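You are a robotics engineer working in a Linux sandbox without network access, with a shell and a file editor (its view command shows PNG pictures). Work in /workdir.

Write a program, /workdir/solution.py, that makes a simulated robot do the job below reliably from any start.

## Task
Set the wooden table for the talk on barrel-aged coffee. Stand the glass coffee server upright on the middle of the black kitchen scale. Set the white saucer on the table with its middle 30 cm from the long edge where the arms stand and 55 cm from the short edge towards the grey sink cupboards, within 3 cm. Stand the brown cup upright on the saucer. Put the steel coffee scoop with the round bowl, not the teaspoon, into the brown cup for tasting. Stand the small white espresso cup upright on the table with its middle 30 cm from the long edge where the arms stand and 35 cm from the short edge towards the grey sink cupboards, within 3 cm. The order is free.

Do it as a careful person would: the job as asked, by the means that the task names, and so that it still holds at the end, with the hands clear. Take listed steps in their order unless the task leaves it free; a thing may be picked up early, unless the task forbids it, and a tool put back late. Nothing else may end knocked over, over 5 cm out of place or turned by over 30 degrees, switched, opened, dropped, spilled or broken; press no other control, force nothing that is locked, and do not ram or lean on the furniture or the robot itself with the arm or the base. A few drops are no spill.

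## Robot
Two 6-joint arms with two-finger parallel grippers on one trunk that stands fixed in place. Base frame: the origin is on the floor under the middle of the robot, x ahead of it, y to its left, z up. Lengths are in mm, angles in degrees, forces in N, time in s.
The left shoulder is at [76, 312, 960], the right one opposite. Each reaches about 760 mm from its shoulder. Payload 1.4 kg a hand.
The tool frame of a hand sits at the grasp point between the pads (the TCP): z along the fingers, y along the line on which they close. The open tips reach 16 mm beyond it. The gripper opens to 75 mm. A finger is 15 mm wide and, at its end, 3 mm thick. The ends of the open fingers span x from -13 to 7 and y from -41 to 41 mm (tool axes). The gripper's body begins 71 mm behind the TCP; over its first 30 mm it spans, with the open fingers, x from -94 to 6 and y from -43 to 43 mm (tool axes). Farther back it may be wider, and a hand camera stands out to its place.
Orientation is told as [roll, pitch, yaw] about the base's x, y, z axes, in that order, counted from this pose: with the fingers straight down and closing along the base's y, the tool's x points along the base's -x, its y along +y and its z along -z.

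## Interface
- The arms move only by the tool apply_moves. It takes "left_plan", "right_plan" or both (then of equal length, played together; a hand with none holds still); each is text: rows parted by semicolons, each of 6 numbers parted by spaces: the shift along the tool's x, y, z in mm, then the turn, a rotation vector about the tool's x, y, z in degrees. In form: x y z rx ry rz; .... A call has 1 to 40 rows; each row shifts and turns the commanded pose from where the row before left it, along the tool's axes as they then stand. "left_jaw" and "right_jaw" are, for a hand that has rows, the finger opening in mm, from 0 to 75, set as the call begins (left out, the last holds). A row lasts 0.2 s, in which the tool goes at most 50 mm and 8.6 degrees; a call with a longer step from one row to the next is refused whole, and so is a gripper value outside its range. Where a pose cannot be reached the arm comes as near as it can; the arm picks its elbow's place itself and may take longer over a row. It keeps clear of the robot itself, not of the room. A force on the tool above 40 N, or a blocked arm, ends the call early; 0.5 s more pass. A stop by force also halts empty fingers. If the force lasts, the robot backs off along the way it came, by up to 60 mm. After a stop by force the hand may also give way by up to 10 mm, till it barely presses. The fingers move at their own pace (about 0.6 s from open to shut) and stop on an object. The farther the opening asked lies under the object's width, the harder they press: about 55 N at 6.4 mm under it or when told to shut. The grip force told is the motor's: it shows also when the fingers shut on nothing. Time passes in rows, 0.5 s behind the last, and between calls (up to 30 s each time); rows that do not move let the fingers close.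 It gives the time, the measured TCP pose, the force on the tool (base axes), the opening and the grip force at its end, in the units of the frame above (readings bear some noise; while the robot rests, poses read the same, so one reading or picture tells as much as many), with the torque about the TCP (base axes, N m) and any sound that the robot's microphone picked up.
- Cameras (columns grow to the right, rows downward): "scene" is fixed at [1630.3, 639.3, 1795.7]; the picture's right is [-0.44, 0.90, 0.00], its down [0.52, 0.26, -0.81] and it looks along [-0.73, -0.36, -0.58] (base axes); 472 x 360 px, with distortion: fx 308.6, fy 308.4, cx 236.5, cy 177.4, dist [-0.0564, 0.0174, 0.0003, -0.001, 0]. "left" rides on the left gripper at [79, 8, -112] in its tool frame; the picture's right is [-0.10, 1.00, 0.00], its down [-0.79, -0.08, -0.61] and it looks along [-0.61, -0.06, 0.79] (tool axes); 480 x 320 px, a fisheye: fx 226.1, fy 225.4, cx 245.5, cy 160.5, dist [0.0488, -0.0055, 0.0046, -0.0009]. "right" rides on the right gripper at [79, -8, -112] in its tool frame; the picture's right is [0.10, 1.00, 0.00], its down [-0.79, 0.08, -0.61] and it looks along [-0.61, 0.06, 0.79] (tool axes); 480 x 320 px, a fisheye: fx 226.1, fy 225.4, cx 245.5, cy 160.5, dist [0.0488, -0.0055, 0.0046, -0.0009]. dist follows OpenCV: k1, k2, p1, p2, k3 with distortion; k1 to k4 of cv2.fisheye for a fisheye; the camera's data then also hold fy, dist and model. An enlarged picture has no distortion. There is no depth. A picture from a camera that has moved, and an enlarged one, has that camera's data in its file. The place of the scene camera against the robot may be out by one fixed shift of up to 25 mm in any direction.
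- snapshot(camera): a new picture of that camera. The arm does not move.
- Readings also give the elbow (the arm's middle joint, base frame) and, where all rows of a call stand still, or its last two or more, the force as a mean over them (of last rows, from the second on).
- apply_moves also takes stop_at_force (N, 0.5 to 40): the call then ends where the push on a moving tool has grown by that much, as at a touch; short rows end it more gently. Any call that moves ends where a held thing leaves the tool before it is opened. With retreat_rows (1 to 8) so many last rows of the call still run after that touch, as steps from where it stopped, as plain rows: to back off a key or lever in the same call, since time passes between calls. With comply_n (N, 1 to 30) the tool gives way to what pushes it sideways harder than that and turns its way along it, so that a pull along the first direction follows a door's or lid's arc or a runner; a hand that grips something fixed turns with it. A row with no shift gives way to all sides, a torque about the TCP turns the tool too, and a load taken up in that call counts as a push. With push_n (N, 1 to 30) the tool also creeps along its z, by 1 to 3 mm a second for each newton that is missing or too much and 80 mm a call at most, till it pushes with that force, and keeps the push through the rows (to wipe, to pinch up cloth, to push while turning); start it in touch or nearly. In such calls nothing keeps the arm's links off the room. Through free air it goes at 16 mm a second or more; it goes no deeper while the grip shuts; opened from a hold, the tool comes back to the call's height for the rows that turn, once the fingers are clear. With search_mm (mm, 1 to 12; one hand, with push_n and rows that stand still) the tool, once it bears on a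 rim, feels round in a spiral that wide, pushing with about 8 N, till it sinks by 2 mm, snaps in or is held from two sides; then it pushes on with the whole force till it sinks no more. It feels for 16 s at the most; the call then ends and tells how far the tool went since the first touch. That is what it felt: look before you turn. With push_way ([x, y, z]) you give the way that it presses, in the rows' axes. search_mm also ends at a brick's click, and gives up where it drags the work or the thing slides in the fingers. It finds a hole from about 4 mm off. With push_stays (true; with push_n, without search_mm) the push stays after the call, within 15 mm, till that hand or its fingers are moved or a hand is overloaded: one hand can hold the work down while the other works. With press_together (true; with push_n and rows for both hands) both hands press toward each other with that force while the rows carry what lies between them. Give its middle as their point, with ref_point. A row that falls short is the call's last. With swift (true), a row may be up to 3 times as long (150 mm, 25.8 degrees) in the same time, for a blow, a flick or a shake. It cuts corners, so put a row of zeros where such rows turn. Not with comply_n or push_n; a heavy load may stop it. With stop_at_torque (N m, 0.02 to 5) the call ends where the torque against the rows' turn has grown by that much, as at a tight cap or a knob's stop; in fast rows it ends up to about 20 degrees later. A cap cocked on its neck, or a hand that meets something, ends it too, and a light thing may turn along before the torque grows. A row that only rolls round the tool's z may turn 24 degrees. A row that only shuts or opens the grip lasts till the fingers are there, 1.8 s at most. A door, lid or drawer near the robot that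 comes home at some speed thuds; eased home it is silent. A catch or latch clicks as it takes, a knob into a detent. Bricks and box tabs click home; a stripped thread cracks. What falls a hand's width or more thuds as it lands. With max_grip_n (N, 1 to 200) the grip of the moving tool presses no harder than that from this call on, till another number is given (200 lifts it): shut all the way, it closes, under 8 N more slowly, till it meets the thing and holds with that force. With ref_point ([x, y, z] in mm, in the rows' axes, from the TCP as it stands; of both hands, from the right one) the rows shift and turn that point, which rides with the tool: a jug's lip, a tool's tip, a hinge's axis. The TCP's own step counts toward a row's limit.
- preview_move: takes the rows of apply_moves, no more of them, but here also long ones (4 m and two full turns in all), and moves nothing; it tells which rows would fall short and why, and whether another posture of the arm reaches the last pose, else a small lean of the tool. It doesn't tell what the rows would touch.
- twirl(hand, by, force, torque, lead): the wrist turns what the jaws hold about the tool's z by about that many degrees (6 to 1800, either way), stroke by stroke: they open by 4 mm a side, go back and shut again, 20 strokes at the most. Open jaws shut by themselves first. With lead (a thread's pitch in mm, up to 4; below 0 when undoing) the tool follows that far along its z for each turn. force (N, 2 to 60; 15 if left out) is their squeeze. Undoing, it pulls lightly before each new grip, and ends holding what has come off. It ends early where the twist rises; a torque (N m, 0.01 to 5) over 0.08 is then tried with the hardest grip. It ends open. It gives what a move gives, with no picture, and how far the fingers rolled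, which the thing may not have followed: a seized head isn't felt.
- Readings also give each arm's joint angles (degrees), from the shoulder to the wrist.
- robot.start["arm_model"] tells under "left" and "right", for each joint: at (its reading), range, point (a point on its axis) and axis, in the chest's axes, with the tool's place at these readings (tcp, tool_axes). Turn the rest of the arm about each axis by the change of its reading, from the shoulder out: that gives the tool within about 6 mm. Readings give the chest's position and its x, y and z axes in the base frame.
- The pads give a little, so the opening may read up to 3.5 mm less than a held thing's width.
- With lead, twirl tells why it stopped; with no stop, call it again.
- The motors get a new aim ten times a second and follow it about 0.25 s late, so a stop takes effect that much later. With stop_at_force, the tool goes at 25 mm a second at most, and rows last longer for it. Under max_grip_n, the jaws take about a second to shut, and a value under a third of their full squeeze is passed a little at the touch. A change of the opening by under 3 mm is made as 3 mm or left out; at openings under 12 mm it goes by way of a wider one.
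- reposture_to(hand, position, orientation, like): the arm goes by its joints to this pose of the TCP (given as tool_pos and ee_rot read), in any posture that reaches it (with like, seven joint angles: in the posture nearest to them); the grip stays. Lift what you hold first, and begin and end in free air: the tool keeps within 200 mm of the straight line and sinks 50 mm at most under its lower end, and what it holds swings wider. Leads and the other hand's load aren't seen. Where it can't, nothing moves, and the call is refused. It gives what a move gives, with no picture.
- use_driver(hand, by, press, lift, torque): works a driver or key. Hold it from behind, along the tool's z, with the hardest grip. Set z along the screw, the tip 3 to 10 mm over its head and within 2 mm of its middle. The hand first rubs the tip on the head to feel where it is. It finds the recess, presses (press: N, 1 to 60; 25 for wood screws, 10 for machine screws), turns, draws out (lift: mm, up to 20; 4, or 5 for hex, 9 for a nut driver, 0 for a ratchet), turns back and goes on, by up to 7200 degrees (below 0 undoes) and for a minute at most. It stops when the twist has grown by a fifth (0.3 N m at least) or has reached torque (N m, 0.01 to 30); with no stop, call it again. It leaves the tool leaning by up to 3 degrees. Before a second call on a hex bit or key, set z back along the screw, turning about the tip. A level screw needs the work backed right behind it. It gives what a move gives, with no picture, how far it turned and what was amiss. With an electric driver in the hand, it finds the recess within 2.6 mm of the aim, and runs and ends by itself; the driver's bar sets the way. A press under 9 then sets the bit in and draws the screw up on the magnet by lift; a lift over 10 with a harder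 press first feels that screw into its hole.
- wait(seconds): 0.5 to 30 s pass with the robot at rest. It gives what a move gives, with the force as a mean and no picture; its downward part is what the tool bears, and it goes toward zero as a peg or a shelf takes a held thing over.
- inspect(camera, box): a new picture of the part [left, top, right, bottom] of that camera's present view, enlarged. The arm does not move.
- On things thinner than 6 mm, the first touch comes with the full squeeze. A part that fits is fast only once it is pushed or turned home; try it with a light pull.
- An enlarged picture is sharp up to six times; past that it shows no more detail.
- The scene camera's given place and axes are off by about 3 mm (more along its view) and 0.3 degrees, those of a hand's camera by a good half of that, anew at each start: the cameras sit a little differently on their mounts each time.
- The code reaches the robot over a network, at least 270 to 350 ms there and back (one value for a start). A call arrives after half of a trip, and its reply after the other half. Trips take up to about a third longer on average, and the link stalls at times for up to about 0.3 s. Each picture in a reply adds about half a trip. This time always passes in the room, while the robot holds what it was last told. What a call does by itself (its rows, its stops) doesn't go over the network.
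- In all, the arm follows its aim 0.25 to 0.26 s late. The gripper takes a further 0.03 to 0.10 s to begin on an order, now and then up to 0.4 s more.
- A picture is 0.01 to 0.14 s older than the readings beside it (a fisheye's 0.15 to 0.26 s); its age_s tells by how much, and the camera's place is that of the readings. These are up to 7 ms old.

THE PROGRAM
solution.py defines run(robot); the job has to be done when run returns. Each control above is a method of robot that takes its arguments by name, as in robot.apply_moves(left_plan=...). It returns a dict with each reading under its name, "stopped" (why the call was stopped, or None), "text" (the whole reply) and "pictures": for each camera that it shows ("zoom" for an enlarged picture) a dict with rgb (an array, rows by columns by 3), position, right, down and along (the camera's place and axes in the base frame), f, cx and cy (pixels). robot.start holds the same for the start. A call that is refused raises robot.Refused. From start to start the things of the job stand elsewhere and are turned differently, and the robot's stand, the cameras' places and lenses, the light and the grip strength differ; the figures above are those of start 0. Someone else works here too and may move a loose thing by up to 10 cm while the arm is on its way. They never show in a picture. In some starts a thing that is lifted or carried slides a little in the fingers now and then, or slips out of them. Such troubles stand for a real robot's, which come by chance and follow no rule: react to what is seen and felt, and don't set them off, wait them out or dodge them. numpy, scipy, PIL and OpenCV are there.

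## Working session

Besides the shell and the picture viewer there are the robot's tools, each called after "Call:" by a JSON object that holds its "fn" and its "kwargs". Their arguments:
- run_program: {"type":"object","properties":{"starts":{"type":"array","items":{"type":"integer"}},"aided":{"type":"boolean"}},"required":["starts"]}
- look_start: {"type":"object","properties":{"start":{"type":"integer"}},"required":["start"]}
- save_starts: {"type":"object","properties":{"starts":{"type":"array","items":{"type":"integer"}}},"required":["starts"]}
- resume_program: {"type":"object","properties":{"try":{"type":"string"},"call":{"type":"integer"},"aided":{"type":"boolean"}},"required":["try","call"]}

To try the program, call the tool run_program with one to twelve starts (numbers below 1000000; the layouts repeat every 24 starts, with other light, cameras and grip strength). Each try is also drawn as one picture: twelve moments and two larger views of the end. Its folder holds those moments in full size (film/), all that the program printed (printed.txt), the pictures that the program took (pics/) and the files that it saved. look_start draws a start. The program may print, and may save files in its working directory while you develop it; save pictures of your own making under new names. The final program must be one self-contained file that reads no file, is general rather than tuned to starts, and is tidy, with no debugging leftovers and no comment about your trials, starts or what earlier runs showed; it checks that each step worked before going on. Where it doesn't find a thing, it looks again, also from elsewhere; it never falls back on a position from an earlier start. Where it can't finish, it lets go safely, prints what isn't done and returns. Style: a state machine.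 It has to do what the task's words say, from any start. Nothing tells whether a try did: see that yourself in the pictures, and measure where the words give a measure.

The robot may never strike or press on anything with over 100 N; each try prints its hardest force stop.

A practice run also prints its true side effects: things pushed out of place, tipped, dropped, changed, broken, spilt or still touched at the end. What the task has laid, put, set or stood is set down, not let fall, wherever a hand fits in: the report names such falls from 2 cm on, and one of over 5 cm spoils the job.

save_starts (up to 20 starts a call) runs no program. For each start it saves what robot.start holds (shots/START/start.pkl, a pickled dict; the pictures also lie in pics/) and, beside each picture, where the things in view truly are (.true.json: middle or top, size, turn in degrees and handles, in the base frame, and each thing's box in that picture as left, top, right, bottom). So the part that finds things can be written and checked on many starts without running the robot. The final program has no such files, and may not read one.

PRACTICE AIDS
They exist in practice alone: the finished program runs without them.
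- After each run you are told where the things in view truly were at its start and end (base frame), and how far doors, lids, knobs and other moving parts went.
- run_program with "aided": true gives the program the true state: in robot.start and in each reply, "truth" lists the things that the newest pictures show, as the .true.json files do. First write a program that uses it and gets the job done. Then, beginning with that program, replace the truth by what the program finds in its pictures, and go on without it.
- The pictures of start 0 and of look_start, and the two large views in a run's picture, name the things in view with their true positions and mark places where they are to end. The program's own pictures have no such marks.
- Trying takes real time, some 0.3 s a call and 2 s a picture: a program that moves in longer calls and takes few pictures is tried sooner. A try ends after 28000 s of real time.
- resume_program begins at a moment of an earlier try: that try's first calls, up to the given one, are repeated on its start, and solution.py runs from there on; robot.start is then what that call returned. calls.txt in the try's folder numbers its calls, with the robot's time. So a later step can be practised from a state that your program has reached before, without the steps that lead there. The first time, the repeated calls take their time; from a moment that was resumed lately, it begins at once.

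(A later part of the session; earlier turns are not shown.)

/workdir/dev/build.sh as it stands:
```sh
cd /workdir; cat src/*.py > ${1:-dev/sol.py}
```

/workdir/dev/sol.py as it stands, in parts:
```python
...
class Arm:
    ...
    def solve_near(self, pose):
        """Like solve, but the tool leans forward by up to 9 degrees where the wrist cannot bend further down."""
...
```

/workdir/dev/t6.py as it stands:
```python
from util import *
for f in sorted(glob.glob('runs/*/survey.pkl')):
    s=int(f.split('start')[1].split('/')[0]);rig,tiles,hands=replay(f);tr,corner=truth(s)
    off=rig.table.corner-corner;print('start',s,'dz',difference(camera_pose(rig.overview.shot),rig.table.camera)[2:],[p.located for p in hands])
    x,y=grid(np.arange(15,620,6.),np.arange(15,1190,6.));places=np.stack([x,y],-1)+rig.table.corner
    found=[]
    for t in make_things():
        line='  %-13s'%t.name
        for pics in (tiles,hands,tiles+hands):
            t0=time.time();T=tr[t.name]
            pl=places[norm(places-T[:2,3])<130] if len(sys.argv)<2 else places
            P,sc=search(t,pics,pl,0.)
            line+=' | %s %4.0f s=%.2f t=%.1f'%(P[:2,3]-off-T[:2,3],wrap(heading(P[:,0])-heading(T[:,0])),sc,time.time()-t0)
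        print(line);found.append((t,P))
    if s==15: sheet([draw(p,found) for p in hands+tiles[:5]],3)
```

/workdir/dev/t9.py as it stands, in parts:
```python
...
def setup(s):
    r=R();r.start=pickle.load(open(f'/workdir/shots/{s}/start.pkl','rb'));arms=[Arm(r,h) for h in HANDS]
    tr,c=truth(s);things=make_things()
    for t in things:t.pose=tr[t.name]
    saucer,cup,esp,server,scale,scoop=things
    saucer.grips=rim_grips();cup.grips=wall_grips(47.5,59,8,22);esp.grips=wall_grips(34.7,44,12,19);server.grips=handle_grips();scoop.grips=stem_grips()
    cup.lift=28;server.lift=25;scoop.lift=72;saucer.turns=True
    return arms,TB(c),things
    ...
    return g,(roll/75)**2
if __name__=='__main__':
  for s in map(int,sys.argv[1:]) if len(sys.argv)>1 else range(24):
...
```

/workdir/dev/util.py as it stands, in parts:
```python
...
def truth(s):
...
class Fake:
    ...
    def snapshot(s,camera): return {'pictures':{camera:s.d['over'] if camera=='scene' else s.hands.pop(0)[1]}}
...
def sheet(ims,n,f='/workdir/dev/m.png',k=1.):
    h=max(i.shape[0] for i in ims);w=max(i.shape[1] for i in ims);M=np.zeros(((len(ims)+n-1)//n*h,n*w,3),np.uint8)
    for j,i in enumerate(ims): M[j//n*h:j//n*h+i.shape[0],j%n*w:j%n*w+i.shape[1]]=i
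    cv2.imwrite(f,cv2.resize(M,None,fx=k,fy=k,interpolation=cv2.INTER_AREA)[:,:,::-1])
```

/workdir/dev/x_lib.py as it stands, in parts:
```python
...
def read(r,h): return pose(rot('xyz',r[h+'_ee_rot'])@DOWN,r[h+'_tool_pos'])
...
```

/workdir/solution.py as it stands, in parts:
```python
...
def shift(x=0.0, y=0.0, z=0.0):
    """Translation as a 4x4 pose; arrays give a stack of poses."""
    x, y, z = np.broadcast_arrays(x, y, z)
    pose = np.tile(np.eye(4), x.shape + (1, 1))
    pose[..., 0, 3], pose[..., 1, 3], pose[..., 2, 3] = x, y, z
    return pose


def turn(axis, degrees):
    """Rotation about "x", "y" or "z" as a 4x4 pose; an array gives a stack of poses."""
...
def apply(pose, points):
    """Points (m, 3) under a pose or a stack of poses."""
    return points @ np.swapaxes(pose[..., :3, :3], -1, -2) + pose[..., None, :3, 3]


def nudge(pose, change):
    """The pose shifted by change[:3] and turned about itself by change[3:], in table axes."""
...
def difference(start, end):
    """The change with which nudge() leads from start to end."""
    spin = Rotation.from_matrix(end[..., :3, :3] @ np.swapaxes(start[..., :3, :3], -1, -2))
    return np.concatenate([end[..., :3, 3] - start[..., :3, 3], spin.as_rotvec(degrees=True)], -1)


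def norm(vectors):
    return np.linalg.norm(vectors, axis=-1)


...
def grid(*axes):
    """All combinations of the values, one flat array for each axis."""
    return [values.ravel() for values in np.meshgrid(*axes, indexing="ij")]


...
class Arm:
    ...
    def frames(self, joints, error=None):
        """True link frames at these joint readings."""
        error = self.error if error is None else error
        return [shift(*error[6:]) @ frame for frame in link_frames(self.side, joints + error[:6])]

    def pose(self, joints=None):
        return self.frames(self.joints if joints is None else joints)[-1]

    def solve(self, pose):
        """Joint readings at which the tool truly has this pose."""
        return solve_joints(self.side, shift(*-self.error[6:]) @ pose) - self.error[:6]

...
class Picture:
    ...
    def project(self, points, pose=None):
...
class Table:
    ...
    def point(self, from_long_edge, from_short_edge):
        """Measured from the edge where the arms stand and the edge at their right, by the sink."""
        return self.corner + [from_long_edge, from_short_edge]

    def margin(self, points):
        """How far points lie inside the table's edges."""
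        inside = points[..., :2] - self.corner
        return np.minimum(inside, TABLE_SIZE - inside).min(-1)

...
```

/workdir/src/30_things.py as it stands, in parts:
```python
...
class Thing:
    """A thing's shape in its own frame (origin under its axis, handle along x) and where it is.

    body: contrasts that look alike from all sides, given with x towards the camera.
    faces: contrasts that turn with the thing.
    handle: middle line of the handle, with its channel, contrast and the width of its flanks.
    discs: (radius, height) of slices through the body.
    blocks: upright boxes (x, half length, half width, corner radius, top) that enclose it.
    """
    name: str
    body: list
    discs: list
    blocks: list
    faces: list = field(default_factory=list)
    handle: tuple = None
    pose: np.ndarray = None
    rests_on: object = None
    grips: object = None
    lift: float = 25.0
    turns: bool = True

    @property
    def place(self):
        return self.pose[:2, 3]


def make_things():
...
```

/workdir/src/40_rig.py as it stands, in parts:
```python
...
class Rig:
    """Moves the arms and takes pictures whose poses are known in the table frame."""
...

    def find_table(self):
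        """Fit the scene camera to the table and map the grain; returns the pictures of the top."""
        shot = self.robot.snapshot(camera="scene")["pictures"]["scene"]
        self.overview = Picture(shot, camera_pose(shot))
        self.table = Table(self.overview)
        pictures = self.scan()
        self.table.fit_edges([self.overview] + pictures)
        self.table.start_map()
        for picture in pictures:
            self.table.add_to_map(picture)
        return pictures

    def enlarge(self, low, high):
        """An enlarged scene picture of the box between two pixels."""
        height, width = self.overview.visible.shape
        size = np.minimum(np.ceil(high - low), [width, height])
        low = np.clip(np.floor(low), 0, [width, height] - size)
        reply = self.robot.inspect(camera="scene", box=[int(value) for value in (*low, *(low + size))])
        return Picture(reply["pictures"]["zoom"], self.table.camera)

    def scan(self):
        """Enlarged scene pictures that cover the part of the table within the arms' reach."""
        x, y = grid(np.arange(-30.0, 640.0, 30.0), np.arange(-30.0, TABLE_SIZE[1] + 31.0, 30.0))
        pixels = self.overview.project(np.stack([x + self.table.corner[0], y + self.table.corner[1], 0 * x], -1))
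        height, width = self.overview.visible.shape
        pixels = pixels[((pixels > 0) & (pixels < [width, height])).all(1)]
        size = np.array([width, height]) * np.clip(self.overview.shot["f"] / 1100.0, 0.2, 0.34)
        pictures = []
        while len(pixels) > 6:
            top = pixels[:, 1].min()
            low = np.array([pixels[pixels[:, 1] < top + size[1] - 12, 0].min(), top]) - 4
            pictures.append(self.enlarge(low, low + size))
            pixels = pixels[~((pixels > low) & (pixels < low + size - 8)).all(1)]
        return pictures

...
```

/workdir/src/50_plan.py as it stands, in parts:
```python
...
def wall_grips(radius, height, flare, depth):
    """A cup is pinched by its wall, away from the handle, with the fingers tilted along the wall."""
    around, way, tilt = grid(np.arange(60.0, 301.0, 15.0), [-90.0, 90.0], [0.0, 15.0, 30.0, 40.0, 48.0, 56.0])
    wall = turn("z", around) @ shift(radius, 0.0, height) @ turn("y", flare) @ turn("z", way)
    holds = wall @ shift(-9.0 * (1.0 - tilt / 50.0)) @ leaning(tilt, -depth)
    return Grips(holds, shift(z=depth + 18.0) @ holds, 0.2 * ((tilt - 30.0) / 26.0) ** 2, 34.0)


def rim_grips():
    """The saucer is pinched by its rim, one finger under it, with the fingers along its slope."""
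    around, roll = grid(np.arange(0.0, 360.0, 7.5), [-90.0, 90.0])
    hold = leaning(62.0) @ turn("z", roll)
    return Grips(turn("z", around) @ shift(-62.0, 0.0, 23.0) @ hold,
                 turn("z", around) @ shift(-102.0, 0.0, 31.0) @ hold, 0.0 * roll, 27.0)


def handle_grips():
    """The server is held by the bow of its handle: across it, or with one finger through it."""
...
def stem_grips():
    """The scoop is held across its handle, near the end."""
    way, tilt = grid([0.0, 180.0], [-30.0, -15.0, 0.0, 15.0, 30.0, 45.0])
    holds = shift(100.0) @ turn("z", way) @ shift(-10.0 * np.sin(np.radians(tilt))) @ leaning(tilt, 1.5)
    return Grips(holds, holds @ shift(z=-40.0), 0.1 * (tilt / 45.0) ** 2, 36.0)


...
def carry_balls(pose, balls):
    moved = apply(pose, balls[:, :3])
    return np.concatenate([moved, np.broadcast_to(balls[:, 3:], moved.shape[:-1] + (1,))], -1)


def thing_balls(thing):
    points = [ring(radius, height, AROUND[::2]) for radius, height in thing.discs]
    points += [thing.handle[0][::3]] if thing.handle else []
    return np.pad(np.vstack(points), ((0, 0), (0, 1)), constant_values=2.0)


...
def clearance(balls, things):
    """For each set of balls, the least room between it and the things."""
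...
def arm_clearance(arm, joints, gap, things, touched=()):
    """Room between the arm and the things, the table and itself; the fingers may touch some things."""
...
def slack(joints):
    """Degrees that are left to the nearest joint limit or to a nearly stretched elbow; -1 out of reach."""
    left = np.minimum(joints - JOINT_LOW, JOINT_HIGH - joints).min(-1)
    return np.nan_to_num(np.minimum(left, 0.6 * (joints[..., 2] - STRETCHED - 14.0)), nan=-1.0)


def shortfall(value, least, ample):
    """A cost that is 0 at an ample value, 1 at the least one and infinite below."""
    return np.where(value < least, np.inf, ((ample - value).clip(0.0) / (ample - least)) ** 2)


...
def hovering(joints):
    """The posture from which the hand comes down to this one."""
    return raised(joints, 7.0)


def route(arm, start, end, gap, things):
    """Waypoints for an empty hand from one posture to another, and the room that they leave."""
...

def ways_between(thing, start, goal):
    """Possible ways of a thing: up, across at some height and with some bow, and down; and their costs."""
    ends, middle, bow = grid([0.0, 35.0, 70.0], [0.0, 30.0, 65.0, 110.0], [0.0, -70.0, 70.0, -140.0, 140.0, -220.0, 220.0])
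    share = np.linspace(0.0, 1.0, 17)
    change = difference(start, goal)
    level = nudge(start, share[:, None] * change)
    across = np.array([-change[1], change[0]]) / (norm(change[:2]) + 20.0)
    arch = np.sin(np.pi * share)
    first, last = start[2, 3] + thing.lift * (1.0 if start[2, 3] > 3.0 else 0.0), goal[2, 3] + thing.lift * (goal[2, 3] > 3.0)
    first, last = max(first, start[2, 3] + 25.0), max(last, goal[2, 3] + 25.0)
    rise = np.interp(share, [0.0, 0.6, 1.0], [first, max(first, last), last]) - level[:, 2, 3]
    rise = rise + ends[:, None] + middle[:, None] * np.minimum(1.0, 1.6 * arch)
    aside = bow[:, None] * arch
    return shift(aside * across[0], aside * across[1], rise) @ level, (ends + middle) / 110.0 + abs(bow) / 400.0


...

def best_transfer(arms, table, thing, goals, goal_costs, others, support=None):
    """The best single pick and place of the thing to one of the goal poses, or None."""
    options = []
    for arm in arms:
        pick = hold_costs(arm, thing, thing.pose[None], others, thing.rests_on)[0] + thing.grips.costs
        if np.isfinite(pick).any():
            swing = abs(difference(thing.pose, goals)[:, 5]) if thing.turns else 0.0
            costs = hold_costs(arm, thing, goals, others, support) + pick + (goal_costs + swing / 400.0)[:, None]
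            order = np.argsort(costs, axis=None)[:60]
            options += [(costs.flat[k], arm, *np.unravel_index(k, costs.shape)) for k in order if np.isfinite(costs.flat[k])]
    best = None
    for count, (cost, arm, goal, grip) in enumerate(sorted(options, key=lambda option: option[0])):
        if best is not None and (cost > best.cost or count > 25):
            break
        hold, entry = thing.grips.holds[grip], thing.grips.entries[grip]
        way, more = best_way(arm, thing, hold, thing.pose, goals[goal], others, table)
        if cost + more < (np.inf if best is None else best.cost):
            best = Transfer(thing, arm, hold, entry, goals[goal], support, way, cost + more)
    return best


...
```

```bash
cd /workdir && python3 dev/t6.py g 2>&1 | cut -c1-150
```

```text
start 0 dz [-12.9  -0.2   0.1   0.1] [True, True, True, True]
  saucer        | [-1.9 -0.3]  152 s=0.90 t=0.9 | [-246.  -130.1]  152 s=0.40 t=0.5 | [-1.9 -0.3]  152 s=0.82 t=1.4
  brown cup     | [0.2 0. ]   -1 s=1.23 t=1.3 | [-3.   1.3]    1 s=0.97 t=0.8 | [-0.4  0.3]   -1 s=1.07 t=2.1
  espresso cup  | [0.6 0.8]  -10 s=0.75 t=1.3 | [-1.3 -1.4]    4 s=0.69 t=0.8 | [-0.6 -0.2]    3 s=0.82 t=2.2
  server        | [ 5.4 -1.2]   -4 s=1.02 t=2.2 | [-8.3  0.1]  119 s=0.64 t=1.4 | [ 5.4 -1.2]   -4 s=0.98 t=3.7
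  scale         | [-2.2 -0.9]    0 s=1.21 t=1.0 | [-140.8 -199.2] -110 s=0.59 t=0.6 | [-2.2 -0.9]    0 s=1.18 t=1.5
  scoop         | [ 4.4 -3.8]   -2 s=0.84 t=1.1 | [-2.6 -6.4]   -1 s=0.97 t=0.7 | [ 3.2 -3.5]   -2 s=0.81 t=1.7
start 1 dz [-8.8 -0.2  0.1  0.4] [True, True, True, True]
  saucer        | [-1.4  2.4]   43 s=0.89 t=0.7 | [-2.3  1.4]   43 s=0.45 t=0.5 | [-1.4  2.4]   43 s=0.76 t=1.3
  brown cup     | [-0.3  0.5]    0 s=1.12 t=1.2 | [-2.5  6.8]   -2 s=0.81 t=0.8 | [-0.6  1.4]    2 s=0.89 t=1.9
  espresso cup  | [-0.6 -0. ]    4 s=0.93 t=1.3 | [-2.5  0.6] -124 s=0.58 t=0.8 | [-1.2  0.3]    3 s=0.75 t=2.1
  server        | [ 2.6 -1.3]    1 s=0.90 t=2.1 | [-3.4  6. ]   -2 s=0.80 t=1.4 | [-3.7  5.3]   -2 s=0.78 t=3.3
  scale         | [-2.2  2. ]    0 s=1.08 t=0.9 | [1.2 0.8]   -1 s=0.92 t=0.6 | [-1.6  2. ]    0 s=1.02 t=1.6
  scoop         | [2.2 0.9]    0 s=1.00 t=1.1 | [-4.1  3.8]   -1 s=1.13 t=0.7 | [-2.1  1.6]   -1 s=0.99 t=1.8
start 10 dz [-2.2  0.1  0.3 -0.3] [True, True, True, True]
  saucer        | [1.  0.2]   93 s=0.90 t=0.9 | [-2.4  1.8]   93 s=0.46 t=0.6 | [1.  0.2]   93 s=0.80 t=1.4
  brown cup     | [-1.7  0.7]    2 s=1.15 t=1.3 | [-2.6 -2.8]   -1 s=0.89 t=0.9 | [-2.  -1.1]    0 s=0.93 t=2.1
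  espresso cup  | [-0.7  0.2]    1 s=0.85 t=1.3 | [-1.9  0.5]   -4 s=0.89 t=0.9 | [-1.3  0.2]   -0 s=0.89 t=2.2
  server        | [-1.3  0.3]   30 s=0.68 t=1.9 | [-3.8  2.8]   -0 s=0.88 t=1.3 | [-1.3  1. ]   -0 s=0.91 t=3.3
  scale         | [0.8 1.1]    0 s=1.27 t=0.9 | [-0.8 -0.5]    0 s=1.05 t=0.6 | [-0.4  0.4]    0 s=1.17 t=1.5
  scoop         | [-1.5  5.1]    1 s=1.12 t=1.0 | [-2.7  2. ]   -1 s=1.11 t=0.7 | [-2.4  3.8]   -1 s=1.10 t=1.7
start 13 dz [-10.7   0.1  -0.   -0.1] [True, True, True, True]
  saucer        | [-0.4 -1.6] -179 s=0.94 t=0.6 | [ 1.2 -0.1] -179 s=0.39 t=0.5 | [-0.4 -1.6] -179 s=0.74 t=1.1
  brown cup     | [-2.  -0.9]    0 s=1.20 t=0.8 | [-2.9 -3.1]    1 s=0.84 t=0.8 | [-2.3 -2.2]    1 s=0.98 t=1.7
  espresso cup  | [-2.6  0.7]   -3 s=1.13 t=0.9 | [-6.7 -0.2]  -15 s=0.50 t=0.9 | [-3.9 -0.2]   -7 s=0.75 t=1.7
  server        | [-0.7 -1.1]    4 s=1.03 t=1.3 | [-0.1 -4. ]   -6 s=0.63 t=1.4 | [-0.4 -1.2]    4 s=0.98 t=2.7
  scale         | [-1.1 -1.4]    0 s=1.12 t=0.7 | [  35.2 -231.1]  -89 s=0.45 t=0.6 | [-2.4  0.1]    1 s=1.00 t=1.3
  scoop         | [-2.6  1.3]    1 s=1.08 t=0.7 | [-5.8 -3.7]   -1 s=1.03 t=0.7 | [-2.6  1.3]    1 s=1.06 t=1.4
start 15 dz [-18.   -0.3  -0.1   0.1] [True, True, True, True]
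  saucer        | [-1.7  0.5]    0 s=0.93 t=0.7 | [-2.6  1.1]    0 s=0.54 t=0.6 | [-1.7  0.5]    0 s=0.81 t=1.3
  brown cup     | [-1.1  1.1]    1 s=1.18 t=1.1 | [-2.1 -0.5]    1 s=1.04 t=0.8 | [-1.7  0.1]    4 s=1.08 t=1.9
  espresso cup  | [-1.   1.3]   10 s=0.69 t=1.1 | [-1.   0.4]   -0 s=0.92 t=0.9 | [-1.   0.7]   -0 s=0.90 t=2.0
  server        | [0.9 2.5]    1 s=0.95 t=1.7 | [-3.5  0.6]   -6 s=0.88 t=1.3 | [-0.7  1.2]   -1 s=0.87 t=3.0
  scale         | [-1.6 -0.2]    0 s=1.27 t=0.8 | [-1.6  0.1]    0 s=1.03 t=0.6 | [-1.3 -0.2]    0 s=1.22 t=1.4
  scoop         | [0.  0.6]   -0 s=1.17 t=0.9 | [ 0.  -3.8]   -2 s=0.98 t=0.7 | [0.  0.6]   -0 s=1.11 t=1.6
start 17 dz [-23.6  -0.2  -0.1  -0.1] [True, True, True, True]
  saucer        | [-0.5 -0.2]  -37 s=0.91 t=0.8 | [-0.2  1.3]  -37 s=0.50 t=0.5 | [-0.5  0.1]  -37 s=0.85 t=1.3
  brown cup     | [ 1.5 -0.1]   -3 s=1.16 t=1.2 | [0.6 0.9]   -2 s=0.99 t=0.8 | [1.2 0.3]   -2 s=1.08 t=1.9
  espresso cup  | [2.  0.9]    6 s=1.11 t=1.2 | [ 0.7 -0.7]   -1 s=0.73 t=0.8 | [1.4 0.2]    2 s=0.88 t=2.1
  server        | [ 5.2 -0.2]    5 s=1.00 t=1.8 | [-3.9  0.4]   -4 s=0.89 t=1.3 | [5.2 0.1]    5 s=0.97 t=3.1
  scale         | [-3.4 -0.1]    0 s=1.16 t=0.9 | [ 129.5 -250.6]   74 s=0.49 t=0.6 | [-3.4 -0.1]    0 s=1.16 t=1.5
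  scoop         | [ 8.6 -0.3]    3 s=0.69 t=1.0 | [ 0.3 -2. ]    0 s=1.01 t=0.7 | [7.3 0.5]    3 s=0.69 t=1.7
start 2 dz [-12.9  -0.2   0.1  -0.1] [True, True, True, True]
  saucer        | [-0.6  3.1]  156 s=0.89 t=0.7 | [-2.1  5.4]  156 s=0.50 t=0.5 | [-0.6  3.1]  156 s=0.80 t=1.2
  brown cup     | [-0.6  1.6]    2 s=1.15 t=1.0 | [-0.9  4.7]   -2 s=1.01 t=0.9 | [-0.6  2.9]    1 s=1.02 t=1.9
  espresso cup  | [-0.5  1.5]    6 s=0.87 t=1.1 | [-1.1  1.8]   -0 s=0.59 t=0.9 | [-1.1  2.4]   -2 s=0.67 t=2.0
  server        | [-4.6  5.8]    2 s=0.90 t=1.7 | [-1.4  5.8]   -7 s=0.61 t=1.3 | [-4.6  5.4]    2 s=0.86 t=3.0
  scale         | [-0.9  1.1]    1 s=1.20 t=0.8 | [  63.2 -259.8] -161 s=0.61 t=0.6 | [-0.9  1.1]    1 s=1.14 t=1.4
  scoop         | [-0.5 -2.4]    0 s=1.01 t=0.9 | [-2.8 -2. ]   -1 s=0.90 t=0.7 | [-1.2 -1.8]    0 s=1.00 t=1.6
start 7 dz [-4.4  0.  -0.2  0.1] [True, True, True, True]
  saucer        | [0.8 3.2]   78 s=0.82 t=1.0 | [-3.1  2.9]   78 s=0.25 t=0.5 | [0.8 3.2]   78 s=0.73 t=1.5
  brown cup     | [-1.1  2.3]    1 s=1.20 t=1.5 | [-3.   3.6]  141 s=0.49 t=0.8 | [-1.1  2.6]    1 s=1.02 t=2.3
  espresso cup  | [-0.3  2.8]   -4 s=1.11 t=1.7 | [  2.9 230.1]  -88 s=0.32 t=0.9 | [-0.3  2.8]   -4 s=1.08 t=2.5
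  server        | [-3.4 -0.1]   -4 s=0.95 t=2.6 | [-1.2  3. ]    3 s=0.70 t=1.4 | [-3.4  0.2]   -4 s=0.91 t=3.7
  scale         | [-0.5  1.5]   -1 s=1.17 t=1.2 | [1.6 1.4]    0 s=0.91 t=0.6 | [-0.5  1.8]   -0 s=1.12 t=1.8
  scoop         | [-1.2  1.4]   -0 s=1.08 t=1.3 | [-0.9  5.8]   -0 s=0.98 t=0.7 | [-1.2  1.4]    0 s=1.03 t=2.0
```

```bash
cd /workdir && python3 - <<'E'
s=open('src/50_plan.py').read()
a=s.index('def ways_between');b=s.index('def best_transfer')
s=s[:a]+'''def ways_between(arm, thing, hold, start, goal):
    """Possible ways of a thing: up, across at some height and with some bow, and down; and their costs."""
    ends, middle, bow = grid([0.0, 35.0, 70.0], [0.0, 30.0, 65.0, 110.0], [0.0, -70.0, 70.0, -140.0, 140.0, -220.0, 220.0])
    share = np.linspace(0.0, 1.0, 17)
    first, last = (shift(z=thing.lift if pose[2, 3] > 3.0 else 25.0) @ pose for pose in (start, goal))
    change = difference(first, last)
    if thing.upright:
        line = nudge(first, share[:, None] * change)
    else:
        joints = np.nan_to_num(arm.solve_near(np.array([first, last]) @ hold))
        line = arm.pose(joints[0] + share[:, None] * (joints[1] - joints[0])) @ np.linalg.inv(hold)
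    level = np.interp(share, [0.0, 0.6, 1.0], [first[2, 3], max(first[2, 3], last[2, 3]), last[2, 3]])
    arch = np.sin(np.pi * share)
    rise = level - line[:, 2, 3] + ends[:, None] + middle[:, None] * np.minimum(1.0, 1.6 * arch)
    aside = bow[:, None] * arch / (norm(change[:2]) + 20.0)
    return shift(-aside * change[1], aside * change[0], rise) @ line, (ends + middle) / 110.0 + abs(bow) / 400.0


def best_way(arm, thing, hold, start, goal, others, table):
    """The cheapest way on which this arm can carry the thing, and its cost."""
    ways, costs = ways_between(arm, thing, hold, start, goal)
    joints = arm.solve_near(ways @ hold)
    costs = costs + 0.5 * shortfall(slack(joints).min(1), 0.0, 10.0)
    usable = np.isfinite(costs) & (abs(np.diff(joints, axis=1)).max((1, 2)) < 30.0)
    usable &= table.margin(ways[..., :3, 3]).min(1) > 0.0
    if not usable.any():
        return None, np.inf
    ways, joints, costs = ways[usable], joints[usable], costs[usable]
    room = np.minimum(arm_clearance(arm, joints, 10.0, others), clearance(carry_balls(ways, thing_balls(thing)), others))
    costs = costs + shortfall(room.min(1), 8.0, 30.0)
    return ways[np.argmin(costs)], costs.min()


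'''+s[b:]
s=s.replace("if thing.turns else 0.0","if thing.upright else 0.0")
open('src/50_plan.py','w').write(s)
s=open('src/30_things.py').read()
s=s.replace("turns: bool = True","upright: bool = True")
open('src/30_things.py','w').write(s)
s=open('dev/t9.py').read()
s=s.replace("saucer.turns=True","scoop.upright=False")
open('dev/t9.py','w').write(s)
s=open('src/40_rig.py').read()
s=s.replace('''    def find_table(self):''','''    def settle(self, arm, rounds=3):
        """Add to the command until the soft arm stands where it was sent."""
        for _ in range(rounds):
            miss = difference(arm.pose(), arm.pose(arm.aim))
            if norm(miss[:3]) < 1.5 and norm(miss[3:]) < 1.0:
                return
            self.move({arm: [arm.aim]}, step=15.0, bias=arm.bias + 0.8 * (arm.aim - arm.joints))

    def find_table(self):''')
s=s.replace("np.arange(-30.0, 640.0, 30.0)","np.arange(-30.0, 800.0, 30.0)")
open('src/40_rig.py','w').write(s)
E
bash dev/build.sh; python3 dev/t9.py 2 5 7 11 14 18; cat > dev/x5.py <<'E'


import pickle, os
LOG=[]
class Spy:
    def __init__(s,r): s.r=r;s.start=r.start;s.Refused=r.Refused;s.n=0;s.truth={};s.note(r.start)
    def note(s,rep):
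        for t in rep.get('truth') or []: s.truth[t['name']]=t
    def __getattr__(s,name):
        def call(**k):
            rep=getattr(s.r,name)(**k);s.n+=1;s.note(rep);s.last=rep;return rep
        return call
def true_pose(spy,n,rig):
    key,off,dy={'saucer':('saucer',0,0),'brown cup':('coffee cup',-13,180),'espresso cup':('espresso cup',-10,180),'server':('coffee server',-11.2,180),'scoop':('coffee scoop',-53.5,0),'scale':('kitchen scale pan',-18,90)}[n]
    t=spy.truth[key];c=t.get('centre',t.get('top'))
    o=rig.table.corner-(np.array(spy.truth['tasting table']['top'][:2])-[500,600])
    z=t['foot_top_z'][0]-900 if n in('brown cup','server') else 0
    return shift(c[0]+o[0],c[1]+o[1],z)@turn('z',t['yaw']+dy)@shift(off)
def upright(p,z,step=15.):
    g=shift(p[0],p[1],z)@turn('z',np.arange(0,360,step));return g,np.zeros(len(g))
def in_cup(cup):
    az,roll=grid(np.arange(0,360,15.),[-75.,-50.,-25.,0.,25.,50.,75.])
    pitch=26.-14.*np.cos(np.radians(roll))+6
    g=shift(*cup.pose[:3,3])@turn('z',az)@shift(-10,0,33)@turn('y',-pitch)@turn('x',roll)@turn('y',-9.4)@shift(z=-12)
    return g,(roll/75)**2
def run(robot):
    try: run2(robot)
    finally: pickle.dump(LOG,open('log.pkl','wb'))
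def run2(robot):
    np.set_printoptions(precision=1,suppress=True,linewidth=200)
    spy=Spy(robot);rig=Rig(spy);arms=rig.arms
    mv=rig.move
    def move(paths,**k):
        before={a:a.joints for a in paths}
        try: mv(paths,**k)
        finally:
            for a in paths: LOG.append(dict(kind='move',n=spy.n,hand=a.hand,before=before[a],aim=a.aim,bias=a.bias,joints=a.joints,gap=a.gap,force=spy.last[a.hand+'_wrist_force'],error=a.error,tag=TAG[0],text=spy.last['text']))
    rig.move=move;TAG=['start']
    def look(a,tag):
        e=a.error.copy();p=rig.look(a)
        LOG.append(dict(kind='pic',n=spy.n,cam=a.hand,tag=tag,pose=p.pose,located=p.located,tool=a.pose(),joints=a.joints,gap=a.gap,error=a.error,truth=dict(spy.truth),jump=difference(a.frames(a.joints,e)[-1],a.pose()),shot={k:v for k,v in p.shot.items() if k!='rgb'}));return p
    def zoom(P,tag,r=130):
        px=rig.overview.project(P+np.stack(grid([-r,r],[-r,r],[-30,r]),-1));c=(px.min(0)+px.max(0))/2;h=np.max((px.max(0)-px.min(0))/rig.overview.visible.shape[::-1])*np.array(rig.overview.visible.shape[::-1])/2
        p=rig.enlarge(c-h*.8,c+h*.8);LOG.append(dict(kind='pic',n=spy.n,cam='zoom',tag=tag,pose=p.pose,truth=dict(spy.truth),shot={k:v for k,v in p.shot.items() if k!='rgb'}))
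    def rise(arm):
        p=arm.pose();w=[arm.solve(shift(z=dz)@p) for dz in np.linspace(0,max(0,125-p[2,3]),4)[1:]]
        return np.array(w+[w[-1]-[0,20,0,0,0,0]])
    park=lambda a:np.array([75.*a.side,-30,30,50,0,0])
    rig.move({a:np.vstack([rise(a),park(a)]) for a in arms})
    rig.find_table();tb=rig.table
    LOG.append(dict(kind='table',corner=tb.corner,camera=tb.camera))
    for az in((10,38),(-38,-10)):
        rig.move({a:np.array([[z,-8,-4,78,0,0.]]) for a,z in zip(arms,az)})
        for a in arms: look(a,'overview')
    rig.move({a:[park(a)] for a in arms})
    things=make_things();saucer,cup,esp,server,scale,scoop=things
    saucer.grips=rim_grips();cup.grips=wall_grips(47.5,59,8,22);esp.grips=wall_grips(34.7,44,12,19);server.grips=handle_grips();scoop.grips=stem_grips()
    cup.lift=28;server.lift=25;scoop.lift=72;scoop.upright=False
    done=set()
    def show(n): 
        key={'saucer':'saucer','brown cup':'coffee cup','espresso cup':'espresso cup','server':'coffee server','scoop':'coffee scoop'}[n];t=spy.truth[key];return '%s z%s tilt%s'%(t['centre'],t['foot_top_z'][0],t['tilt'])
    for it in range(8):
        spy.snapshot(camera='scene')
        for t in things: t.pose=true_pose(spy,t.name,rig)
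        jobs=[]
        if server not in done: jobs.append((server,*upright(apply(scale.pose,np.array([[18.,0,0]]))[0],18.,10.),scale))
        if saucer not in done: jobs.append((saucer,*upright(tb.point(300,550),0.,7.5),None))
        elif cup not in done: jobs.append((cup,*upright(saucer.place,7.),saucer))
        elif scoop not in done: jobs.append((scoop,*in_cup(cup),cup))
        if esp not in done: jobs.append((esp,*upright(tb.point(300,350),0.),None))
        best=None
        for fn in(best_transfer,best_relay):
            ps=[]
            for t,g,c,sup in jobs:
                oth=[o for o in things if o is not t]
                c=c+shortfall(clearance(carry_balls(g,thing_balls(t)),[o for o in oth if o is not sup and o is not getattr(sup,'rests_on',None)]),10,40)
                ok=np.isfinite(c)
                p=fn(arms,tb,t,g[ok],c[ok],oth,sup) if ok.any() else None
                if p:ps.append(p)
            if ps: best=min(ps,key=lambda p:p.cost);break
        if best is None:break
        t,a=best.thing,best.arm;oth=[o for o in things if o is not t];op=t.grips.opening;N=t.name
        k=int(np.argmin(abs(t.grips.holds-best.hold).sum((1,2))))
        if t is server and k>=8: op=24.
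        print(N,a.hand,'grip',k,'cost %.1f'%best.cost);TAG[0]='free'
        LOG.append(dict(kind='plan',name=N,hold=best.hold,goal=best.goal,pose=t.pose,grip=k))
        ready=lambda:a.solve_near(t.pose@best.entry)
        over=np.array([ready()[0],-8,-4,78,0,0.])
        rig.move({a:np.vstack([route(a,a.aim,over,op,things)[0],route(a,over,hovering(ready()),op,things)[0]])},jaw=op,bias=np.zeros(6))
        look(a,N+' hover');zoom(t.pose[:3,3],N+' hover')
        P=true_pose(spy,N,rig)
        if norm(P[:2,3]-t.place)>10:
            print(' moved',P[:2,3]-t.place);rig.move({a:np.vstack([route(a,a.aim,over,op,things)[0],park(a)])});continue
        rig.move({a:[ready()]},step=25.);rig.settle(a,1);look(a,N+' ready')
        def line(A,B,n=4): return a.solve_near(nudge(A,np.linspace(0,1,n+1)[:,None]*difference(A,B)))
        rig.move({a:line(t.pose@best.entry,t.pose@best.hold)},step=12.);rig.settle(a,2);look(a,N+' at')
        hold=np.linalg.inv(t.pose)@a.pose();miss=difference(t.pose@best.hold,a.pose())
        TAG[0]=N;rig.move({a:[a.aim]},jaw=0.);rig.move({a:[a.aim]});g0=a.gap;look(a,N+' shut');zoom(t.pose[:3,3],N+' shut');s0=show(N)
        way,c=best_way(a,t,best.hold,t.pose,best.goal,oth,tb)
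        if way is None: way=best.way
        rig.move({a:line(t.pose@best.hold,way[0]@best.hold)[1:]},step=10.);rig.settle(a,4 if t is server else 1);look(a,N+' up');zoom(t.pose[:3,3],N+' up');s1=show(N);b1=a.bias
        rig.move({a:a.solve_near(way@best.hold)},step=20.);rig.settle(a,3);look(a,N+' over');zoom(best.goal[:3,3],N+' over');s2=show(N);g2=a.gap
        rig.move({a:line(way[-1]@best.hold,shift(z=-1)@best.goal@best.hold)},step=8.)
        if t is server: rig.move({a:[a.aim]},step=8.,bias=np.zeros(6))
        else: rig.settle(a,1)
        zoom(best.goal[:3,3],N+' down');s3=show(N);TAG[0]='free'
        rig.move({a:[a.aim]},jaw=op);look(a,N+' open')
        rig.move({a:line(best.goal@best.hold,best.goal@best.entry)[1:]},step=15.)
        t.pose=best.goal;t.rests_on=best.support
        rig.move({a:[hovering(a.aim)]},step=25.,bias=np.zeros(6));look(a,N+' left')
        over=np.array([a.aim[0],-8,-4,78,0,0.])
        rig.move({a:np.vstack([route(a,a.aim,over,op,things)[0],route(a,over,park(a),op,things)[0]])});zoom(best.goal[:3,3],N+' end')
        print(' miss',miss,'gap',g0,g2,'bias',b1);print(' shut',s0,'up',s1,'over',s2,'down',s3,'end',show(N))
        if best.final:done.add(t)
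E
cat src/*.py dev/x5.py > solution.py; python3 -c "import ast;ast.parse(open('/workdir/solution.py').read())"
```

```text
2 espre r 0.0 t41 h25 | serve l 0.5 t45 h78 | sauce l 0.6 t62 h25 | brown l 0.4 t41 h72 | scoop* l 0.6 t30 h25 | scoop l 0.5 t50 h105 2.1s
5 espre r 0.0 t41 h25 | serve l 1.4 t52 h73 | sauce l 0.2 t62 h25 | brown l 0.6 t56 h72 | scoop l 0.9 t68 h108 0.8s
7 espre r 0.3 t49 h25 | serve l 0.6 t65 h43 | sauce r 0.5 t62 h25 | brown r 0.6 t56 h72 | scoop* l 1.4 t0 h25 | scoop r 0.8 t46 h108 1.3s
11 espre r 0.0 t41 h25 | sauce l 0.3 t62 h25 | brown l 0.4 t41 h72 | serve l 0.7 t45 h73 | scoop* l 0.5 t30 h25 | scoop l 0.5 t38 h140 2.7s
14 espre r 0.1 t49 h25 | serve l 1.8 t60 h43 | B | brown* r 0.6 t31 h25 | sauce r 0.2 t62 h25 | brown r 0.7 t56 h37 | scoop l 1.0 t74 h112 1.8s
18 espre r 0.0 t41 h25 | serve l 1.9 t54 h43 | sauce l 0.6 t62 h25 | brown l 0.4 t41 h72 | scoop* l 0.9 t45 h25 | scoop l 0.4 t50 h105 2.2s
```

Call:
{"fn": "run_program", "kwargs": {"starts": [15,12], "aided": true}}

```text
start 15: the program ran to its end; ended at 262 s after 183 calls; force stops 0; side effects: none; picture: runs/008_start15/film.png
truly, at the start (base frame, mm): coffee server middle [370.0, 268.0, 960.0], turned -29.0 degrees; kitchen scale pan top [610.0, 420.0, 918.0], turned -90.0 degrees; saucer middle [683.0, 179.0, 910.0], turned 0.0 degrees; tasting table top [800.0, 125.0, 900.0], turned -90.0 degrees; coffee cup middle [391.0, 53.0, 929.0], turned 139.0 degrees; espresso cup middle [362.0, -257.0, 922.0], turned 108.0 degrees; coffee scoop middle [371.0, 502.0, 912.0], turned -120.0 degrees; server lid middle [380.0, 263.0, 1017.0], turned -29.0 degrees; kitchen scale tare button middle [506.0, 365.0, 919.0], slid to -0.0 (shut 0.0, open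 2.0); kitchen scale middle [592.0, 420.0, 909.0], turned -90.0 degrees
truly, at the end (base frame, mm): coffee server middle [594.0, 442.0, 978.0], turned -29.0 degrees; kitchen scale pan top [610.0, 420.0, 918.0], turned -90.0 degrees; saucer middle [618.0, 82.0, 910.0], turned -44.0 degrees; tasting table top [800.0, 125.0, 900.0], turned -90.0 degrees; coffee cup middle [638.0, 67.0, 935.0], turned 139.0 degrees; espresso cup middle [607.0, -135.0, 922.0], turned 105.0 degrees; coffee scoop middle [612.0, 45.0, 960.0], turned -134.0 degrees
truly, parts that move: kitchen scale tare button slides from 0 (shut) to 2 (open) mm: -0 at the start, -0 to -0 on the way, -0 at the end
espresso cup right grip 122 cost 0.0
 miss [-1.   2.   0.9 -0.1  0.3 -0.2] gap 4.9 4.9 bias [-0.2 -0.4 -0.8 -0.2  0.2 -0.5]
 shut [364.0, -259.0, 924.0] z900.0 tilt2 up [362.0, -264.0, 946.0] z922.0 tilt2 over [610.0, -152.0, 948.0] z925.0 tilt2 down [607.0, -134.0, 923.0] z898.0 tilt3 end [607.0, -135.0, 922.0] z900.0 tilt0
server left grip 1 cost 0.3
 miss [-0.8  0.7 -1.   0.2 -0.5 -0.1] gap 8.6 8.8 bias [ 0.2 -1.4 -2.6 -5.7 -3.3 -0. ]
 shut [370.0, 268.0, 960.0] z900.0 tilt0 up [355.0, 277.0, 988.0] z900.0 tilt30 over [591.0, 443.0, 1000.0] z911.0 tilt30 down [597.0, 439.0, 984.0] z915.0 tilt6 end [594.0, 442.0, 978.0] z918.0 tilt0
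saucer left grip 94 cost 0.3
 miss [ 0.2 -0.6 -1.  -0.  -0.  -0.1] gap 2.3 2.3 bias [ 0.4 -1.  -0.6 -0.4  0.1  0.2]
 shut [686.0, 178.0, 913.0] z893.0 tilt6 up [683.0, 187.0, 923.0] z897.0 tilt8 over [613.0, 83.0, 935.0] z914.0 tilt6 down [618.0, 81.0, 913.0] z892.0 tilt6 end [618.0, 82.0, 910.0] z900.0 tilt0
brown cup left grip 178 cost 0.4
 miss [ 0.5  6.   0.7 -0.5  0.4  0.6] gap 5.7 5.5 bias [-0.  -1.2 -1.  -0.9  0.4  0.3]
 shut [395.0, 58.0, 931.0] z898.0 tilt2 up [387.0, 59.0, 982.0] z950.0 tilt3 over [622.0, 73.0, 999.0] z966.0 tilt4 down [637.0, 68.0, 938.0] z903.0 tilt4 end [638.0, 67.0, 935.0] z906.0 tilt0
scoop left grip 9 cost 0.7
 miss [ 2.7 -1.2  0.6  0.  -0.1 -0.9] gap 7.0 7.0 bias [ 0.3 -0.7 -0.2  0.   0.2 -0.1]
 shut [375.0, 500.0, 912.0] z898.0 tilt1 up [370.0, 501.0, 935.0] z922.0 tilt2 over [609.0, 52.0, 1039.0] z984.0 tilt57 down [606.0, 44.0, 965.0] z909.0 tilt57 end [612.0, 45.0, 960.0] z908.0 tilt34

start 12: the program ran to its end; ended at 119 s after 88 calls; force stops 0; side effects: none; picture: runs/008_start12/film.png
truly, at the start (base frame, mm): coffee server middle [433.0, 293.0, 960.0], turned 166.0 degrees; kitchen scale pan top [625.0, 470.0, 918.0], turned -90.0 degrees; saucer middle [647.0, 234.0, 910.0], turned 137.0 degrees; tasting table top [850.0, 175.0, 900.0], turned -90.0 degrees; coffee cup middle [457.0, 13.0, 929.0], turned 25.0 degrees; espresso cup middle [416.0, -203.0, 922.0], turned -116.0 degrees; coffee scoop middle [390.0, 478.0, 912.0], turned -121.0 degrees; server lid middle [422.0, 296.0, 1017.0], turned 166.0 degrees; kitchen scale tare button middle [521.0, 415.0, 919.0], slid to -0.0 (shut 0.0, open 2.0); kitchen scale middle [607.0, 470.0, 909.0], turned -90.0 degrees
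truly, at the end (base frame, mm): coffee server middle [442.0, 296.0, 960.0], turned 176.0 degrees; kitchen scale pan top [625.0, 470.0, 918.0], turned -90.0 degrees; saucer middle [647.0, 234.0, 910.0], turned 137.0 degrees; tasting table top [850.0, 175.0, 900.0], turned -90.0 degrees; coffee cup middle [457.0, 13.0, 929.0], turned 25.0 degrees; espresso cup middle [657.0, -62.0, 922.0], turned -111.0 degrees; coffee scoop middle [390.0, 478.0, 912.0], turned -121.0 degrees; server lid middle [431.0, 296.0, 1017.0], turned 176.0 degrees
truly, parts that move: kitchen scale tare button slides from 0 (shut) to 2 (open) mm: -0 at the start, -0 to -0 on the way, -0 at the end
espresso cup right grip 28 cost 0.1
 miss [3.  1.5 1.4 0.4 0.3 0.9] gap 5.5 5.5 bias [ 0.3 -0.6 -0.5 -0.5 -0.5  0.3]
 shut [419.0, -200.0, 922.0] z896.0 tilt6 up [416.0, -203.0, 946.0] z918.0 tilt6 over [649.0, -56.0, 953.0] z926.0 tilt6 down [657.0, -60.0, 922.0] z895.0 tilt6 end [657.0, -62.0, 922.0] z900.0 tilt0
server left grip 23 cost 1.6
 miss [-8.6 -3.4 12.9 -0.1  1.1 -0.4] gap 0.0 0.0 bias [-0.1 -0.6 -0.5  0.4  0.2 -0.2]
 shut [442.0, 295.0, 960.0] z900.0 tilt0 up [442.0, 296.0, 960.0] z900.0 tilt0 over [442.0, 296.0, 960.0] z900.0 tilt0 down [442.0, 296.0, 960.0] z900.0 tilt0 end [442.0, 296.0, 960.0] z900.0 tilt0
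```

View /workdir/runs/008_start15/film.png

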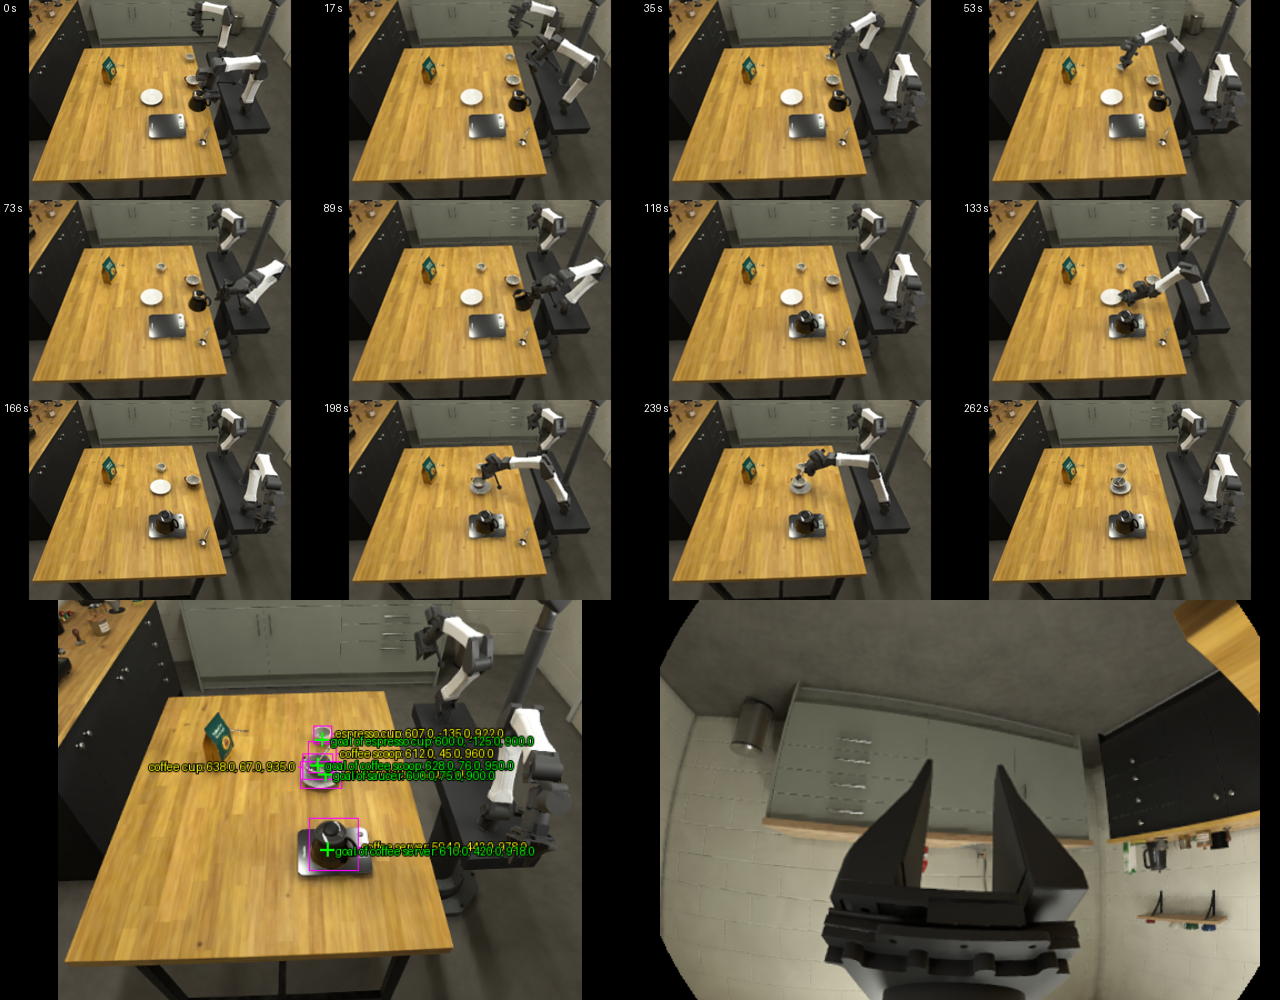

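```bash
cd /workdir && cat > dev/show.py <<'E'
from util import *
def load(run):
    L=pickle.load(open(f'/workdir/runs/{run}/log.pkl','rb'))
    for e in L:
        if e['kind']=='pic':
            f=f"/workdir/runs/{run}/pics/{e['n']:03d}_{e['cam']}.png";e['file']=f
    return L
def rgb(e): return cv2.imread(e['file'])[:,:,::-1].copy()
if __name__=='__main__':
    L=load(sys.argv[1]);ims=[]
    for e in L:
        if e['kind']=='pic' and any(k in e['tag']+' '+e['cam'] for k in sys.argv[3:]):
            im=(255*(rgb(e)/255.)**.75).astype(np.uint8);cv2.putText(im,f"{e['n']} {e['tag']} {e.get('located','')}",(3,14),0,.5,(0,255,0),1);ims.append(im)
    sheet(ims,int(sys.argv[2]))
E
ls runs/008_start15/pics | head -50 | tr '\n' ' '; python3 dev/show.py 008_start15 4 server
```

```text
000_left.json 000_left.png 000_right.json 000_right.png 000_scene.json 000_scene.png 002_scene.json 002_scene.png 003_zoom.json 003_zoom.png 004_zoom.json 004_zoom.png 005_zoom.json 005_zoom.png 006_zoom.json 006_zoom.png 007_zoom.json 007_zoom.png 008_zoom.json 008_zoom.png 011_left.json 011_left.png 012_right.json 012_right.png 014_left.json 014_left.png 016_right.json 016_right.png 019_scene.json 019_scene.png 022_right.json 022_right.png 023_zoom.json 023_zoom.png 026_right.json 026_right.png 029_right.json 029_right.png 032_right.json 032_right.png 033_zoom.json 033_zoom.png 037_right.json 037_right.png 038_zoom.json 038_zoom.png 043_right.json 043_right.png 044_zoom.json 044_zoom.png [ WARN:0@0.218] global loadsave.cpp:275 findDecoder imread_('/workdir/runs/008_start15/pics/050_left.png'): can't open/read file: check file path/integrity
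Traceback (most recent call last):
  File "/workdir/dev/show.py", line 13, in <module>
    im=(255*(rgb(e)/255.)**.75).astype(np.uint8);cv2.putText(im,f"{e['n']} {e['tag']} {e.get('located','')}",(3,14),0,.5,(0,255,0),1);ims.append(im)
             ~~~^^^
  File "/workdir/dev/show.py", line 8, in rgb
    def rgb(e): return cv2.imread(e['file'])[:,:,::-1].copy()
                       ~~~~~~~~~~~~~~~~~~~~~^^^^^^^^^^
TypeError: 'NoneType' object is not subscriptable
```

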